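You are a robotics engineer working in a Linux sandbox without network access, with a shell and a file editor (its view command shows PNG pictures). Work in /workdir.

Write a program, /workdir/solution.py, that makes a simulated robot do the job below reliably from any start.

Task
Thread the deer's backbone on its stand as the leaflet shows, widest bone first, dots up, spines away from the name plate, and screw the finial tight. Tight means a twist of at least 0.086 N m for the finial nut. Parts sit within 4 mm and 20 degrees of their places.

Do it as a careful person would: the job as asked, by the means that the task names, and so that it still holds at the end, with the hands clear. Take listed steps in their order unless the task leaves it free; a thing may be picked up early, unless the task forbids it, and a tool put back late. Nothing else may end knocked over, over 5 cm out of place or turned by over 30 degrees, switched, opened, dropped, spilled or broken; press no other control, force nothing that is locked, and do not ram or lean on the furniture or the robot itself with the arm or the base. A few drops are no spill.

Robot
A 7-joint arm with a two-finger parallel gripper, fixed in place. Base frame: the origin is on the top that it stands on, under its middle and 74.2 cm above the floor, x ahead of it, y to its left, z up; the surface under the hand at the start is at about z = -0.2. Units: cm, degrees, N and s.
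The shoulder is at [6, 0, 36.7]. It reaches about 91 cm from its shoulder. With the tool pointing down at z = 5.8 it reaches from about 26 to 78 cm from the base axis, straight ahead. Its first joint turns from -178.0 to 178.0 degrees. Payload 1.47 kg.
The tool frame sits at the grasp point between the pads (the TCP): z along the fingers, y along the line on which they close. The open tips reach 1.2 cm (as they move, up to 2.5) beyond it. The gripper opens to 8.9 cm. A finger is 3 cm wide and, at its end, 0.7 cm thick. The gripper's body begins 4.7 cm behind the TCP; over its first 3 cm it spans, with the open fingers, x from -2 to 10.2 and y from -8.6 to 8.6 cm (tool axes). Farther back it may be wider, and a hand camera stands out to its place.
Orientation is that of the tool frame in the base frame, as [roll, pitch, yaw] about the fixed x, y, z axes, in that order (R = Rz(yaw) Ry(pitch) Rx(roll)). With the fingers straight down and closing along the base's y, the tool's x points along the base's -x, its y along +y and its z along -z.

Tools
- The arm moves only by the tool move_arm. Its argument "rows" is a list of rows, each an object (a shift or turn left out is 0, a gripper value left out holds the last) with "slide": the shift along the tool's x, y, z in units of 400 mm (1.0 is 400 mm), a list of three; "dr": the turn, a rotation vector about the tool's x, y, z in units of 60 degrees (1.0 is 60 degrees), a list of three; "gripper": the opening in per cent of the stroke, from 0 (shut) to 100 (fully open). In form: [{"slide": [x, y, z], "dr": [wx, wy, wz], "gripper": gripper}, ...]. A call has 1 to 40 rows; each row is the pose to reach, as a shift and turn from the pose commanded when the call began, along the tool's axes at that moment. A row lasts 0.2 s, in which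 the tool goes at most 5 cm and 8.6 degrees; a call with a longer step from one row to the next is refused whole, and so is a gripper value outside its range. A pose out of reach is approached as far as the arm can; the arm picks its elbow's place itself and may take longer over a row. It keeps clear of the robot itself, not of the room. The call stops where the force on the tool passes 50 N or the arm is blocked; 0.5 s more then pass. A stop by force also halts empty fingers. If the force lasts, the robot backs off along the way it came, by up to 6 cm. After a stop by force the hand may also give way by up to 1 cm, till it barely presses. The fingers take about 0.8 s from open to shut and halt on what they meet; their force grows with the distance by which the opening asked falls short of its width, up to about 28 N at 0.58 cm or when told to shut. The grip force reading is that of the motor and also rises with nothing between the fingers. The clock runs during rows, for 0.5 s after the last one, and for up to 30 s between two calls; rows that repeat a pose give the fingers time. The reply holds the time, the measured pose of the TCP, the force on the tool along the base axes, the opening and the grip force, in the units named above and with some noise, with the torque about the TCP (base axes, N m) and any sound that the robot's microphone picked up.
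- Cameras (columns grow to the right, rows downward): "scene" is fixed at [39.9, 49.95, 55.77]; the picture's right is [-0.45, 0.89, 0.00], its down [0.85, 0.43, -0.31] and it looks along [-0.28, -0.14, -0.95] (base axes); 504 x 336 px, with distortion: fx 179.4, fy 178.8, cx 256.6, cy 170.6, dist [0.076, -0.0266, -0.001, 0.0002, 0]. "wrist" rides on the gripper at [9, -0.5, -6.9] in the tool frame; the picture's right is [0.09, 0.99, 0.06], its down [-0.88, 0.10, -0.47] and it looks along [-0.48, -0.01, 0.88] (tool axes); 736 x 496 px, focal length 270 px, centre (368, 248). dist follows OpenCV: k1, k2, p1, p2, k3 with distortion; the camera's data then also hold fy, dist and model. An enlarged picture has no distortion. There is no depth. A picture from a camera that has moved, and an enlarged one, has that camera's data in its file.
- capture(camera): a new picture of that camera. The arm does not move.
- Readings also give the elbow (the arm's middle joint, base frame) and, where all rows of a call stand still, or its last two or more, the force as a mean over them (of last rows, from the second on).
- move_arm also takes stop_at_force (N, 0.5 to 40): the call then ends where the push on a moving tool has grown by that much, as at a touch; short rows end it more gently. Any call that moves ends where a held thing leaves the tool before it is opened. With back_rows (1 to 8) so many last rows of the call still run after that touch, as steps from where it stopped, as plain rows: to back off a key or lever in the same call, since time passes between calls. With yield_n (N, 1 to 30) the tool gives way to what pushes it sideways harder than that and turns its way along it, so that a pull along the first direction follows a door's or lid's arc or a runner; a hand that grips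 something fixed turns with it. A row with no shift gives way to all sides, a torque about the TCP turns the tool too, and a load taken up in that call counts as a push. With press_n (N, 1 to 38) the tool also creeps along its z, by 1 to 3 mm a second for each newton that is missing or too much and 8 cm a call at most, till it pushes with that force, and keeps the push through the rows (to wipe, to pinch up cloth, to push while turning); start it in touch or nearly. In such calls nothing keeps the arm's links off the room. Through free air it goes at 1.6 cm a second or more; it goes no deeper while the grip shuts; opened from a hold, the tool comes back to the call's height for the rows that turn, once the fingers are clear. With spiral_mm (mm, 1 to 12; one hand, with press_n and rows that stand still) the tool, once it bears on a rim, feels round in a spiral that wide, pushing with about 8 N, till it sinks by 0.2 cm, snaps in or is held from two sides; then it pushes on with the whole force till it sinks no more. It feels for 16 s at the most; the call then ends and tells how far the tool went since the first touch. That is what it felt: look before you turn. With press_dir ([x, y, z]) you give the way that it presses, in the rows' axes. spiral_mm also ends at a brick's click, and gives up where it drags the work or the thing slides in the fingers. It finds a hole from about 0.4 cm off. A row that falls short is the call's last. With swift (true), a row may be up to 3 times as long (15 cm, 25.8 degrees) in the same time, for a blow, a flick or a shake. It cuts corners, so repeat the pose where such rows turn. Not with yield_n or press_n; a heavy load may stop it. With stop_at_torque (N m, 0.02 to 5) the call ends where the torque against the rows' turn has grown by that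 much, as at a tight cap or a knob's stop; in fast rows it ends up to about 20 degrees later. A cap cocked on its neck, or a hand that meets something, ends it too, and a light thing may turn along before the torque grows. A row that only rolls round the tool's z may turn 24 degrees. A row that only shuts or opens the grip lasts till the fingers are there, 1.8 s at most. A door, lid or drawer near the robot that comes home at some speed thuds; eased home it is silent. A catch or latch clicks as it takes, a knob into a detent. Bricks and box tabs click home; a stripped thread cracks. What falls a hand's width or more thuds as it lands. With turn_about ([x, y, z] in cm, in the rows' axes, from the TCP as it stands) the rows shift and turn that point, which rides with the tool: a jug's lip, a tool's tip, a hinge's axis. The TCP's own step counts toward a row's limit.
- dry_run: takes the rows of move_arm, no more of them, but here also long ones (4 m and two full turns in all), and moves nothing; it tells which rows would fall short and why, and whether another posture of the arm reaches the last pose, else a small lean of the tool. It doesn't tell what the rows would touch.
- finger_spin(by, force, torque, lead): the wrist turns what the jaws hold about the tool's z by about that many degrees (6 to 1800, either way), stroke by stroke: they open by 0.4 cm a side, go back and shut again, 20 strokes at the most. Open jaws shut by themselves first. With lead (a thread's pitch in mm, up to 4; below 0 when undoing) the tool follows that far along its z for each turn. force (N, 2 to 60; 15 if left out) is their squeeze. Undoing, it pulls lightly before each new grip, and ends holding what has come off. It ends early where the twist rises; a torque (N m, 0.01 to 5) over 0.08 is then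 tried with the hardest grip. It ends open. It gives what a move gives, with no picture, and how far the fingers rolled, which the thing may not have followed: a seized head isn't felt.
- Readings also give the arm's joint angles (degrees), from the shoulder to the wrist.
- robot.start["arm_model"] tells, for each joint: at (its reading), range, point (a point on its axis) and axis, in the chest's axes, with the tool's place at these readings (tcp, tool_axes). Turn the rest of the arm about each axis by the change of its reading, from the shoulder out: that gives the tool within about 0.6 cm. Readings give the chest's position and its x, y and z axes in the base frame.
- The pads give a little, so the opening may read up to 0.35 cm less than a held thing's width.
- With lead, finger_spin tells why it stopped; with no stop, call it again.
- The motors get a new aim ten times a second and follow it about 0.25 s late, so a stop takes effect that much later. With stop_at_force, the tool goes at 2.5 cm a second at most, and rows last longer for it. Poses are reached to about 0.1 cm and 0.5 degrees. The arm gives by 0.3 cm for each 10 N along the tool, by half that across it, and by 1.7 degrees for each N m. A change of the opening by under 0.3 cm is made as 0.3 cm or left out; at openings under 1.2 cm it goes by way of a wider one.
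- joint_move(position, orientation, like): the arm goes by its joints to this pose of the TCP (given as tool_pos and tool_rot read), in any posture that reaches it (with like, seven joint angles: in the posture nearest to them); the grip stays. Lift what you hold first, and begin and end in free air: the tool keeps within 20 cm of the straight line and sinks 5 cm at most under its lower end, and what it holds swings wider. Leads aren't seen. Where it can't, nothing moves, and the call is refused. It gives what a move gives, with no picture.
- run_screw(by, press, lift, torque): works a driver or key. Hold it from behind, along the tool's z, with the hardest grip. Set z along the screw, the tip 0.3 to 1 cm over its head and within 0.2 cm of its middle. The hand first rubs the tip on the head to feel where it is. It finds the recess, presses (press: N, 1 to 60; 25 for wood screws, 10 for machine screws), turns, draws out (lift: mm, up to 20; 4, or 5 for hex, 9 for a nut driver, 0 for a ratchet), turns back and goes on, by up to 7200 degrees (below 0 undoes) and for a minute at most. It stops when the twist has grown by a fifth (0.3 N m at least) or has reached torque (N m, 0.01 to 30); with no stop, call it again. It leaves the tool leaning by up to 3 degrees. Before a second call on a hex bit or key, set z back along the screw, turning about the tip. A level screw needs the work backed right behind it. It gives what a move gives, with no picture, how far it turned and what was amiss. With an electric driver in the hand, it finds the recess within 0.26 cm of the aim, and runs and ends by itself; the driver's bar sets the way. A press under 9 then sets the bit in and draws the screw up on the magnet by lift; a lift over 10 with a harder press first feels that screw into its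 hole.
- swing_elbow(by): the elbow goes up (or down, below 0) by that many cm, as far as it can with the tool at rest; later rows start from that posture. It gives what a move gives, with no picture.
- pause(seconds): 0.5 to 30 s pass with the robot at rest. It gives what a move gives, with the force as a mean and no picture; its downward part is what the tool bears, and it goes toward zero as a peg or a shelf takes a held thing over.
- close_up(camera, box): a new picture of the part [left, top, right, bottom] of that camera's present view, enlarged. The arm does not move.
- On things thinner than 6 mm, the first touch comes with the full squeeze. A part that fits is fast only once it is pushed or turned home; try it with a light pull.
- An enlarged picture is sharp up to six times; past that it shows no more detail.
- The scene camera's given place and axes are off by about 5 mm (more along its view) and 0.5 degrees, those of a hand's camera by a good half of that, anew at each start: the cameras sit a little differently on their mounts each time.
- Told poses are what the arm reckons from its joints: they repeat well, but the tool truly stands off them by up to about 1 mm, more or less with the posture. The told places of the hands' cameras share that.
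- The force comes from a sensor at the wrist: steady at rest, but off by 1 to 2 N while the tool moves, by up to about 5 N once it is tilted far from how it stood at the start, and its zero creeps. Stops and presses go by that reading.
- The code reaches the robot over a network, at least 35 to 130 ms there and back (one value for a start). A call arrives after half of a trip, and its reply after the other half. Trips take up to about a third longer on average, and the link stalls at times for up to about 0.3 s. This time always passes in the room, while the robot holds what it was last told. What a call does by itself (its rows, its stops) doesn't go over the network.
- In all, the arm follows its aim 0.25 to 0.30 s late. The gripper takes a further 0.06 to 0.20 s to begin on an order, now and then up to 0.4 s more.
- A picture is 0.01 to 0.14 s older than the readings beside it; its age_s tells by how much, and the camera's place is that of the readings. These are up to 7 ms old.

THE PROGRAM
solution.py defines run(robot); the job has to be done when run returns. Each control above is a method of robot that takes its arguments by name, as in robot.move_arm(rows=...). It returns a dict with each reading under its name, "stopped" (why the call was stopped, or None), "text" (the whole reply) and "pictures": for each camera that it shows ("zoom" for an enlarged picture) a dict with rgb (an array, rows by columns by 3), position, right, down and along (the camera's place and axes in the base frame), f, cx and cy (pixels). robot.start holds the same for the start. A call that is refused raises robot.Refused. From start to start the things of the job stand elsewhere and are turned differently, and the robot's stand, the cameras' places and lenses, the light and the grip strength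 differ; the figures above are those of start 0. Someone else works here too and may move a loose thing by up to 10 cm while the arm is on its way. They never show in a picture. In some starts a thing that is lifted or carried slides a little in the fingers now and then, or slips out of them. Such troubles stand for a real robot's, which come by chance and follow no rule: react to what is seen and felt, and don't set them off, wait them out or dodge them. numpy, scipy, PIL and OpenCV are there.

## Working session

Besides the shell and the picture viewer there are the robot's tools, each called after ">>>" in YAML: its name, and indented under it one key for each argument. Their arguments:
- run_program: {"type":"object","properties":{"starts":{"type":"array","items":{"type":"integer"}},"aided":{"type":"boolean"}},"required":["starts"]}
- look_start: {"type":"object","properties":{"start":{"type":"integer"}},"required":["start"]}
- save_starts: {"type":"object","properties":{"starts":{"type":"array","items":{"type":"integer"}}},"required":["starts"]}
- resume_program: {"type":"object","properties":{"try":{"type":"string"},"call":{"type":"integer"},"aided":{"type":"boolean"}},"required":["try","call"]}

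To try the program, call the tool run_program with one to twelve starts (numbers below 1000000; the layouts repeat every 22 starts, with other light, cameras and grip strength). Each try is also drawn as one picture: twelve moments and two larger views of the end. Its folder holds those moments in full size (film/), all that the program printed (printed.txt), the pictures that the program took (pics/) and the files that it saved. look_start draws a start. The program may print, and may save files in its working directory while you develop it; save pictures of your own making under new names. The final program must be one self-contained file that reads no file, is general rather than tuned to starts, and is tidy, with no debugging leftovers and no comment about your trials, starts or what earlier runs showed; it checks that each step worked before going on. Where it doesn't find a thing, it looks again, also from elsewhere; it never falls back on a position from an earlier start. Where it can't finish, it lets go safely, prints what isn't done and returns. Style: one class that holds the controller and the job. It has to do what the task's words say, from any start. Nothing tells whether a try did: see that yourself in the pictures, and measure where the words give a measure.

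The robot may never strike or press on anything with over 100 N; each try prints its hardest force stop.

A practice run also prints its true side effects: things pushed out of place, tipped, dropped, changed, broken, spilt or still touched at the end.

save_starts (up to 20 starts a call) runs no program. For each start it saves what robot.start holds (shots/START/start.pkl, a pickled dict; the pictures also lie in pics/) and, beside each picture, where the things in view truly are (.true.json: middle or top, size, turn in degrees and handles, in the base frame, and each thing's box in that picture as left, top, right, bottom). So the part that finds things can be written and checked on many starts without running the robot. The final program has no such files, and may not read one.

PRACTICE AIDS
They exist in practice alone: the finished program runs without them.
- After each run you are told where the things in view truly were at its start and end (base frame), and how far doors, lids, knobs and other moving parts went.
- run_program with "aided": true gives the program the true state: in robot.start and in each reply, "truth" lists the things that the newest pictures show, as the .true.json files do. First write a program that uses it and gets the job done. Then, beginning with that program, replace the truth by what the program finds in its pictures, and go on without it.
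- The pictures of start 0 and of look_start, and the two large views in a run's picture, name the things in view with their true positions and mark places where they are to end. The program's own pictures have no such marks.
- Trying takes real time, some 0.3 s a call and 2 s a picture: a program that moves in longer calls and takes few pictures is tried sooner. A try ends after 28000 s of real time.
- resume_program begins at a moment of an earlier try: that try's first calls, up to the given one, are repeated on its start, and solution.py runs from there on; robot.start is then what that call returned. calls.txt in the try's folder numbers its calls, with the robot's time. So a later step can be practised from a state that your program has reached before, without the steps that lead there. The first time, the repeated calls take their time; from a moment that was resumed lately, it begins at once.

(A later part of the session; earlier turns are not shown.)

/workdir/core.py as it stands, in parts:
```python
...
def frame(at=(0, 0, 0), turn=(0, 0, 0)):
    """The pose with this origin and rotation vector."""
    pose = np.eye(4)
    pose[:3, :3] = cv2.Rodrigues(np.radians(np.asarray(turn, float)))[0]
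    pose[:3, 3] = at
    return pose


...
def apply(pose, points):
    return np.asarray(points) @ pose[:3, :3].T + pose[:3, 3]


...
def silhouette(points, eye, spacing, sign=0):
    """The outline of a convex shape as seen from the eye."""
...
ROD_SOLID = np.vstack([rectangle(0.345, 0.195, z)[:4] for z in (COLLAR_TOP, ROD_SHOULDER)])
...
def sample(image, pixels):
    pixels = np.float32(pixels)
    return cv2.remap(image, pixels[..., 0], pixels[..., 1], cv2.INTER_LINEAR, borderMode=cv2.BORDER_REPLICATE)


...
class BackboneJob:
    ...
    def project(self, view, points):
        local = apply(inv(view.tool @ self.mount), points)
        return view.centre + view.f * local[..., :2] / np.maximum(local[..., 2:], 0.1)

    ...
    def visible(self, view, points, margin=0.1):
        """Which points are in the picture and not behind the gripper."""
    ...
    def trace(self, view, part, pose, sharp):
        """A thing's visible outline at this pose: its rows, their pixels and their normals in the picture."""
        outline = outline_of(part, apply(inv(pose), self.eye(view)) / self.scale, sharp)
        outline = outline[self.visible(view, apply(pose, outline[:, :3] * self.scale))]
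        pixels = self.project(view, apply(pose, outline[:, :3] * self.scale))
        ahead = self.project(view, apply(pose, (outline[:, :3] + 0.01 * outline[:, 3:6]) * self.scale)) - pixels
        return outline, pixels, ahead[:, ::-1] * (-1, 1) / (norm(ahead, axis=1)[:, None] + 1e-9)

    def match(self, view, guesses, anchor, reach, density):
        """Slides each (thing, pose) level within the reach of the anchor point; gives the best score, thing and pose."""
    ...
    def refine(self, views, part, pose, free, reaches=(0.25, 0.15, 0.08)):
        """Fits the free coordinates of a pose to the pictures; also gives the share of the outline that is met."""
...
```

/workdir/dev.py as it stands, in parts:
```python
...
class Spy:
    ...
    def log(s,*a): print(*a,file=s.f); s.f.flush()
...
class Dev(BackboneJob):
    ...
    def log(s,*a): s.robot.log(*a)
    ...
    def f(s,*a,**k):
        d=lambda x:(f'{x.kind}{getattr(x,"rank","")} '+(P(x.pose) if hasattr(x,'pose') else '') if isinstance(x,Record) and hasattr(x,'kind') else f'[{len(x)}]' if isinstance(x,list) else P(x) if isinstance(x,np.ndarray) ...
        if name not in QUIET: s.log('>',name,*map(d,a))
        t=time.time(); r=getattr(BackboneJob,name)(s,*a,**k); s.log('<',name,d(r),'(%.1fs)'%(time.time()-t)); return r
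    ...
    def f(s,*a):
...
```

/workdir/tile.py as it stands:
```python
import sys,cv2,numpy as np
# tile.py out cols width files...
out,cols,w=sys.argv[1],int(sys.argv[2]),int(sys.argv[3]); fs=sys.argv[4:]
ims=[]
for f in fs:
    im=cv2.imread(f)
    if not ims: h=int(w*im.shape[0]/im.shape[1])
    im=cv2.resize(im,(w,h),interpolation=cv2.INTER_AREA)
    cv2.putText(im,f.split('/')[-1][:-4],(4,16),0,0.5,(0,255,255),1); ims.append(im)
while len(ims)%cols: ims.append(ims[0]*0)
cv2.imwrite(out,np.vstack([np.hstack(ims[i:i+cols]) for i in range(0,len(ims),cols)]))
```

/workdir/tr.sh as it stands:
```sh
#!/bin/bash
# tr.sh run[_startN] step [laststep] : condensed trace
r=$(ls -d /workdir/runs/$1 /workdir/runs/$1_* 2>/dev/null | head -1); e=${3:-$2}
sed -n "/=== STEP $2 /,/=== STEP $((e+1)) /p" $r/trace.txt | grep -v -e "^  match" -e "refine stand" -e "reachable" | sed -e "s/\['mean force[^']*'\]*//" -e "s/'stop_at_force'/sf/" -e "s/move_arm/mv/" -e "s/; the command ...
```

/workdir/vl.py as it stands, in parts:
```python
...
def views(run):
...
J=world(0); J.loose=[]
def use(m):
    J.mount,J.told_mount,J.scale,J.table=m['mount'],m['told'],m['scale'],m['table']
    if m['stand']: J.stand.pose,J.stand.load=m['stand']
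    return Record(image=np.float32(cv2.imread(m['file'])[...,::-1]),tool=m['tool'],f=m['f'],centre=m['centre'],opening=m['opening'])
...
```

```bash
cd /workdir && for s in 0 1 2 3 4 5; do cp -r runs/021_start$s keep/; done; ./tr.sh 021_start4 10 | head -14;  ./tr.sh 021_start0 4 | head -14; ./tr.sh 021_start2 12 | grep -e "^held" -e "refine tip" -e STOP -e "< thread" -e "> lift"; for s in 1 2; do echo $s; awk '/^=== STEP/{s=$3} /^held True/{print s, $3,$4,$5,$7,$8,$9,$10,$11}' runs/021_start$s/trace.txt | awk '$1!=p{print} {p=$1}' | tr -d '([])' | sed 's/array//' | paste - - ; done
```

```text
=== STEP 10 after call 290
> add bone 4
> fetch bone 4
> pick bone4 [17.67 13.62 -0.24] yaw 129.1 [10]
   #291 t375.2 mv 2  [51.23, 1.13, 24.92] F [-0.2, 0.3, 0.0] Tz 0.0 w 4.07 0.0  
   #292 t382.6 joint_move   [17.52, 13.64, 8.91] F [-0.2, 0.4, 0.1] Tz 0.02 w 4.07 0.1 q [  24   -7   20  174   30   29 -165]  
   #293 t383.6 pause  {'seconds': 0.5} [17.54, 13.65, 8.92] F [-0.2, 0.4, 0.2] Tz 0.02 w 4.07 0.1  
  refine bone pic[113] q0.53 [17.78 13.68 -0.26] yaw 129.9 d [-0.04  0.04 -0.02]
< inspect None (0.8s)
< pick False (6.3s)
   #295 t385.2 mv 2  [17.54, 13.65, 8.91] F [-0.3, 0.4, 0.2] Tz 0.03 w 8.88 0.1  
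> survey  [17.54 13.65]
   #296 t391.1 joint_move   [29.35, 23.34, 35.0] F [0.0, 0.5, -0.1] Tz -0.04 w 8.88 0.1 q [ 56 -32   2 144 -21  66  90]  
spot pic 114 [('bone', [34.0, 37.0]), ('bone', [18.0, 14.0]), ('bone', [51.0, -15.0]), ('bone', [43.0, 29.0]), ('bone', [60.0, 14.0]), ('bone', [22.0, -36.0]), ('bone', [
=== STEP 4 after call 132
> add bone 1
> fetch bone 1
> pick bone1 [16.4  19.48 -0.23] yaw -138.6 [4]
   #133 t133.0 mv 2  [40.91, 38.97, 24.74] F [0.0, 0.2, 0.0] Tz 0.02 w 2.16 0.1  
   #134 t135.3 joint_move   [27.75, 24.79, 25.97] F [0.0, 0.4, -0.1] Tz 0.02 w 2.16 0.0 q [ -23  -32   51  148   52   74 -134]  
   REFUSED joint_move {'position': [19.755889655360342, 15.676976601933383, 7.9745596073774685], 'orientation': [179.99102944264268, -25.98745909710918, 131.4000585980763
   #135 t145.2 mv 10 {sf: 10} [19.79, 15.7, 7.98] F [0.2, 0.3, 0.0] Tz 0.02 w 2.16 0.1  
   #136 t146.3 pause  {'seconds': 0.5} [19.8, 15.7, 7.98] F [0.0, 0.4, 0.0] Tz 0.02 w 2.16 0.1  
  refine bone pic[79] q0.02 [16.53 17.28  0.09] yaw -32.6 d [0.04 0.04 0.32]
< inspect None (0.8s)
< pick False (9.9s)
   #138 t148.3 mv 2  [19.79, 15.7, 7.97] F [0.0, 0.4, 0.0] Tz 0.02 w 8.88 0.1  
> survey  [19.79 15.7 ]
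> lift bone5 [ 31.29 -10.92  -0.16] yaw -109.1 
   #383 t510.9 mv 9 {sf: 10} [35.69, -12.47, 10.7] F [0.4, 0.0, 0.1] Tz 0.01 w 0.0 17.7 STOP stopped in row 2: the held thing left the tool
< thread False (3.0s)
held False ([4.566, -0.051, 2.873], 'axis', array([0. , 0.1]))
> lift bone5 [ 31.35 -10.68  -0.16] yaw -123.9 
  refine tip pic[150, 151] q0.75 [ 51.14 -24.48  -0.17] yaw -144.4 d [ 0.05 -0.04 -0.21]
held True ([4.527, -0.067, 2.857], 'axis', array([-0.49, -0.41]))
held True ([4.522, -0.067, 2.859], 'axis', array([-0.36, -0.37]))
   #422 t550.2 mv 20 {sf: 4} [53.85, -28.1, 19.3] F [0.3, 0.1, -0.2] Tz 0.01 w 0.38 21.8 STOP stopped in row 16: the force on the tool changed by as much as was asked
< thread False (27.1s)
held True ([4.537, -0.084, 2.797], 'axis', array([-1.4 , -0.27]))
  refine tip pic[156, 157] q0.65 [ 51.1  -24.49   0.05] yaw -144.4 d [-0.06  0.03  0.22]
held True ([4.539, -0.082, 2.796], 'axis', array([-1.45, -0.21]))
held True ([4.539, -0.076, 2.794], 'axis', array([-1.42, -0.31]))
   #435 t562.5 mv 20 {sf: 4} [53.77, -28.14, 19.32] F [0.3, 0.0, -0.3] Tz 0.01 w 0.38 21.5 STOP stopped in row 20: the force on the tool changed by as much as was asked
< thread False (24.6s)
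held True ([4.552, -0.08, 2.728], 'axis', array([-2.47, -0.26]))
  refine tip pic[162, 163] q0.73 [ 51.08 -24.5    0.04] yaw -144.5 d [-0.   -0.06 -0.  ]
held True ([4.545, -0.078, 2.732], 'axis', array([-2.34, -0.26]))
held True ([4.544, -0.07, 2.736], 'axis', array([-2.3 , -0.44]))
   #448 t574.8 mv 20 {sf: 4} [53.78, -28.09, 19.32] F [0.5, 0.1, -0.1] Tz 0.01 w 0.38 22.3 STOP stopped in row 19: the force on the tool changed by as much as was asked
< thread False (23.1s)
held True ([4.558, -0.084, 2.659], 'axis', array([-3.5 , -0.28]))
  refine tip pic[168, 169] q0.72 [ 51.07 -24.48  -0.06] yaw -144.5 d [ 0.   -0.03 -0.11]
held True ([4.559, -0.08, 2.656], 'axis', array([-3.43, -0.18]))
held True ([4.55, -0.072, 2.665], 'axis', array([-3.35, -0.39]))
< thread True (41.2s)
1
2 4.459, 0.032, 2.836, -0. , -0.01  	3 0.069, 0.024, 2.183,  0.02, -0.01  
4 4.462, 0.025, 2.833, -0.12, 0.17   	5 0.061, 0.024, 2.189, -0.2, 0.2   
6 4.429, 0.03, 2.955, 1.68, 0.05   	7 0.112, 0.029, 2.148, -0.21, -0.54   
8 4.433, 0.03, 2.817, -0.1 , 0.07  	9 0.042, 0.024, 2.172, 0.09, 0.07   
10 4.384, 0.033, 3.109,  3.84, -0.  	11 0.018, 0.028, 2.311,  9.66, -0.32  
12 4.447, 0.035, 2.789, -0.2 , 0.01  	13 0.146, 0.028, 2.714, -0.17, -0.13   
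2
2 4.521, -0.077, 2.855, -0.44, -0.06   	3 -0.006, -0.077, 2.15, -0.81, -0.04   
4 4.522, -0.079, 2.798, -0.44, -0.04   	5 0.011, -0.075, 2.13, -0.3 , -0.08  
6 4.555, -0.076, 2.837, -0.4 , -0.16  	7 -0.033, -0.073, 2.2, -0.54, -0.06   
8 4.503, -0.07, 2.808, -0.4 , -0.31  	9 0.055, -0.077, 2.213, -0.41, 0.27   
10 4.496, -0.074, 2.837, -0.53, -0.28   	11 0.06, -0.077, 2.168, -0.41, -0.28   
12 4.527, -0.067, 2.857, -0.49, -0.41   	13 0.038, -0.076, 2.796,  0.44, -0.1  
```

```bash
cd /workdir && cat > t5.py <<'EOF'
from vl import *
import sys
def rod(part,eye,sharp):
    r=silhouette(ROD_SOLID,eye,0.1); return r[(r[:,2]>part.lo)&(r[:,2]<part.hi)]
core.outline_of=rod
for run in sys.argv[1:]:
    V=views(run); out=[]
    for p,m in V.items():
        if not m['held'] or not m['stand']: continue
        kind,rank,ih=m['held']; S,load=m['stand']; rel=inv(S)@m['tool']@ih
        if norm(rel[:2,3])<0.4 and abs(rel[2,3]/m['scale']-18.5)<0.3 and load<11:
            v=use(m); part=Record(kind='rod',lo=max(13,2.8+load+.2),hi=15.3 if kind=='bone' else 16.5)
            if kind=='bone': part.lo,part.hi=max(9,2.8+load+.2),12.5
            if part.hi-part.lo<1: continue
            pose,q=J.refine([v],part,S,(X,),(0.2,0.1,0.05)); out.append('%s%+.2f(%.1f)'%(kind[0],(inv(S)@pose)[0,3],q))
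    print(run,*out)
EOF
python3 t5.py 014_start14 014_start18 021_start{0,1,2,3,4,5}; grep -h ^adjust keep/014*/trace.txt keep/021*/trace.txt;  python3 tile.py v/a.png 2 700 runs/021_start4/o113_bone.jpg runs/021_start0/o079_bone.jpg
```

```text
014_start14 b-0.02(1.0) d-0.00(1.0) b-0.00(0.8) d+0.02(0.7) b-0.02(0.9) d+0.02(0.9) b-0.01(0.8) d-0.02(0.8)
014_start18 b-0.01(1.0) d-0.02(1.0) d-0.02(1.0) d-0.02(0.9) b-0.03(0.8) d-0.00(0.9) b+0.00(0.9) d-0.01(0.8) b-0.04(0.8) b-0.03(0.8) d+0.02(1.0)
021_start0 b+0.01(0.9) d-0.01(0.7) b-0.00(0.5) d+0.01(0.8) b+0.02(0.7) d+0.01(0.8) b-0.03(0.7) d+0.02(0.9)
021_start1 b-0.01(0.9) d+0.00(0.8) b+0.04(0.7) d+0.02(0.9) b-0.00(0.9) b+0.02(0.8) d+0.04(0.7) b+0.01(0.5) d+0.02(0.9)
021_start2 b+0.02(0.9) d-0.00(1.0) b+0.00(0.6) d-0.00(1.0) b+0.01(0.8) d+0.00(1.0) b+0.02(0.7) d-0.04(1.0)
021_start3 b-0.03(0.6) d-0.00(0.8) b-0.03(0.6) d-0.00(0.8) b-0.07(0.5) d-0.02(0.8) b-0.02(0.4) d-0.01(1.0)
021_start4 b+0.03(0.9) d-0.03(1.0) b+0.04(0.8) d-0.00(1.0) b+0.01(1.0) d-0.03(1.0) b+0.02(1.0) d+0.02(0.9)
021_start5 b+0.00(0.9) d-0.00(1.0) b+0.03(0.7) d+0.01(1.0) b+0.05(0.7) d+0.01(1.0) b+0.03(0.6) b+0.12(0.2) d+0.01(1.0)
adjust True 6 mount [0.47 0.18 0.5 ] [-0.08  0.    0.03] scale 0.9203 table -0.343
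adjust True 6 mount [0.01 0.05 0.06] [ 0.1   0.27 -0.21] scale 0.9384 table -0.164
adjust True 7 mount [ 0.    0.09 -0.59] [ 0.24 -0.11  0.25] scale 0.9427 table -0.354
adjust True 5 mount [0.29 0.   0.21] [ 0.09 -0.14  0.16] scale 0.9667 table -0.233
adjust True 7 mount [-0.18 -0.22 -0.06] [-0.14  0.09 -0.17] scale 0.9638 table -0.778
adjust True 6 mount [-0.09 -0.15  0.04] [0.04 0.07 0.14] scale 0.9904 table -0.163
adjust True 6 mount [-0.11 -0.01  0.58] [-0.2   0.12  0.42] scale 0.9722 table -0.699
adjust True 5 mount [ 0.5  -0.09 -0.22] [-0.07  0.08 -0.59] scale 0.9750 table -0.244
adjust True 5 mount [-0.46  0.2   0.6 ] [ 0.01  0.44 -0.35] scale 0.9603 table -0.625
```

View /workdir/v/a.png

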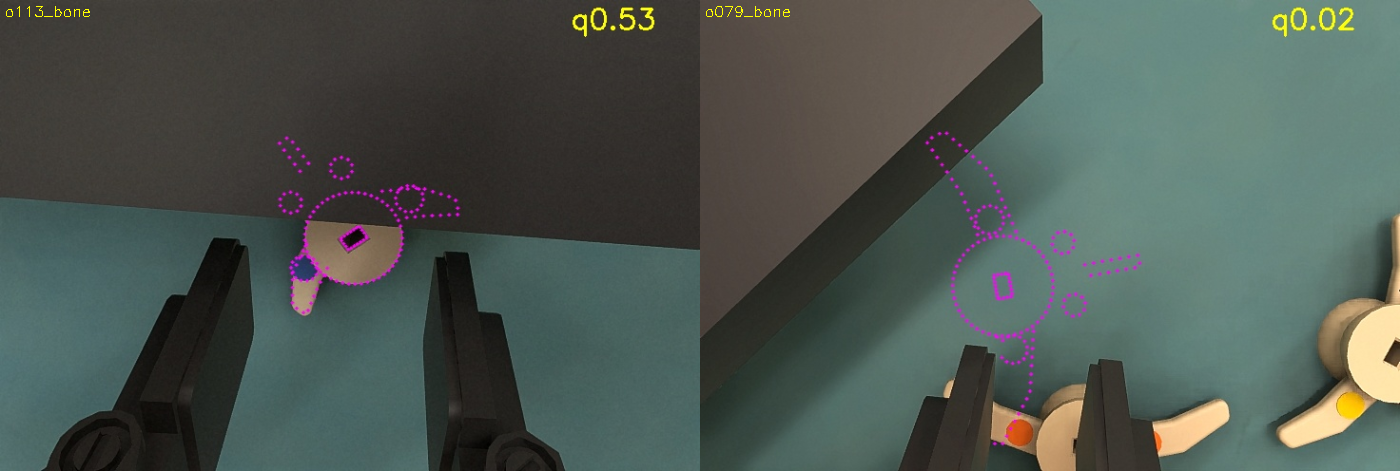

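```bash
cd /workdir
grep "inspect bone1" runs/021_start0/trace.txt | tail -3; for s in 0 1 2 3 4 5; do grep -A3 "> lift disc" runs/021_start$s/trace.txt | grep "move_arm 2 " | sed 's/.* w //' | tr -s ' \n' ' '; echo; done; grep -h "pick disc" runs/014_start18/trace.txt | tail -1
echo "survey/last-look quality"; for k in bone disc nut; do for s in 0 1 2 3 4 5; do grep -v "^  match" runs/021_start$s/trace.txt | grep -B1 "^< inspect $k" | grep refine | sed 's/.* q\([0-9.]*\) .*/\1/'; done | sort -n | awk -v k=$k '{a[NR]=$1} END{print k,NR,a[1],a[2],a[3],a[int(NR/10)+1],a[int(NR/2)]}'; done
cat > t6.py <<'EOF'
from vl import *
import sys,re
for run in sys.argv[1:]:
    V=views(run); res={}; last=None
    for l in open(f'keep/{run}/trace.txt'):
        m=re.match(r'  refine bone pic\[(\d+)\] q([\d.]+) \[([^\]]*)\] yaw ([-\d.]+)',l)
        if m: last=m
        m=re.match(r'< inspect bone(\d)',l)
        if m:
            v=use(V[int(last[1])]); pose=frame(np.array(last[3].split(),float),(0,0,float(last[4])))
            pts=apply(pose,np.array([(2.1,-.25,1.27),(-2.1,-.25,1.27),(1,0,1.9),(-1,0,1.9)])*J.scale)
            c=np.log(sample(cv2.GaussianBlur(v.image,(0,0),1.5),J.project(v,pts)[None])[0]+6); d=c[:2]-c[2:]
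            res.setdefault(int(m[1]),[]).extend(np.ptp(d,axis=1)[J.visible(v,pts[:2])])
    print(run,*['%d: %.2f-%.2f'%(k,min(res[k]),max(res[k])) for k in sorted(res)])
EOF
python3 t6.py 014_start14 014_start17 014_start18 021_start{0,1,2,3,4,5}
```

```text
< inspect bone1 [16.65 19.01 -0.5 ] yaw -138.6 tilt 0.0 (0.7s)
< inspect bone1 [22.33 15.64 -0.23] yaw -137.1 tilt 0.0 (1.2s)
< inspect bone1 [22.26 15.58 -0.23] yaw -137.0 tilt 0.0 (1.0s)
2.69 2.2 ['mean force: [0.02, 0.07, 0.1]'] 2.69 2.6 ['mean force: [-0.03, 0.04, 0.31]'] 2.69 2.5 ['mean force: [-0.11, -0.09, 0.2]'] 2.69 2.6 ['mean force: [0.06, 0.0, 0.58]'] 2.69 2.7 ['mean force: [-0.12, -0.07, 0.3]'] 
3.79 0.0 2.65 1.8 ['mean force: [-0.29, -0.08, 0.38]'] 3.79 0.1 2.65 1.6 ['mean force: [0.35, -0.01, 0.42]'] 3.79 0.1 2.65 2.5 ['mean force: [0.43, 0.11, 0.57]'] 3.79 0.0 2.65 2.1 ['mean force: [-0.05, 0.01, 0.66]'] 3.79 0.0 2.67 1.4 ['mean force: [0.0, 0.06, 0.6]'] 
2.76 1.4 ['mean force: [0.09, 0.18, 0.09]'] 2.76 1.3 ['mean force: [0.14, 0.31, 0.17]'] 2.76 1.3 ['mean force: [0.17, 0.27, 0.3]'] 2.76 1.4 ['mean force: [0.26, 0.27, 0.15]'] 2.76 0.9 ['mean force: [0.53, 0.11, 0.03]'] 
2.73 2.6 ['mean force: [0.38, 0.05, 0.18]'] 2.73 2.5 ['mean force: [0.34, 0.28, 0.1]'] 2.73 2.5 ['mean force: [0.22, 0.12, 0.1]'] 2.73 2.5 ['mean force: [0.65, 0.1, -0.05]'] 2.73 2.4 ['mean force: [0.16, -0.02, -0.14]'] 
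3.79 0.1 2.67 2.0 ['mean force: [0.02, -0.11, 0.1]'] 2.67 2.9 ['mean force: [-0.02, 0.18, 0.16]'] 3.79 0.0 2.67 1.9 ['mean force: [-0.23, 0.11, 0.21]'] 2.67 2.8 ['mean force: [-0.2, 0.4, 0.26]'] 
2.63 2.0 ['mean force: [-0.13, 0.31, -0.03]'] 2.63 1.7 ['mean force: [-0.42, 0.38, -0.25]'] 2.63 2.2 ['mean force: [-0.21, 0.41, -0.05]'] 2.63 1.5 ['mean force: [-0.19, 0.15, -0.13]'] 2.63 2.0 ['mean force: [0.09, 0.31, -0.25]'] 
> pick disc0 [42.23 -7.38  1.25] yaw 54.0 tilt 0.0 [0]
survey/last-look quality
bone 136 0.81 0.82 0.83 0.89 0.92
disc 59 0.84 0.84 0.84 0.87 0.92
nut 13 0.82 0.82 0.88 0.82 0.92
014_start14 0: 0.34-1.07 1: 0.80-1.31 2: 0.97-1.25 3: 0.03-0.76 4: 0.27-1.18 5: 0.07-0.88
014_start17 0: 0.01-1.38 1: 0.43-1.88 2: 2.42-2.56 3: 0.10-0.99 4: 0.05-1.51 5: 0.04-0.95
014_start18 0: 0.67-1.03 1: 0.81-1.03 2: 0.65-1.03 3: 0.64-0.72 4: 0.90-1.21 5: 0.74-0.76
021_start0 0: 1.21-1.52 1: 1.32-1.99 2: 1.26-3.00 3: 0.04-1.09 4: 1.26-1.49 5: 0.61-1.11
021_start1 0: 0.02-1.25 1: 0.81-0.91 2: 0.77-1.04 3: 0.58-0.75 4: 0.99-1.28 5: 0.60-0.85
021_start2 0: 0.82-1.20 1: 0.65-1.44 2: 0.01-1.13 3: 0.58-0.72 4: 1.03-1.12 5: 0.61-0.81
021_start3 0: 1.20-1.81 1: 1.76-2.78 2: 2.02-2.49 3: 0.86-1.14 4: 1.23-1.54 5: 0.74-1.05
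021_start4 0: 0.48-1.13 1: 0.96-1.06 2: 0.59-1.24 3: 0.60-0.77 4: 0.94-1.15 5: 0.71-0.89
021_start5 0: 1.02-1.36 1: 1.45-1.78 2: 1.36-1.59 3: 0.01-0.95 4: 0.90-1.37 5: 0.19-0.94
```

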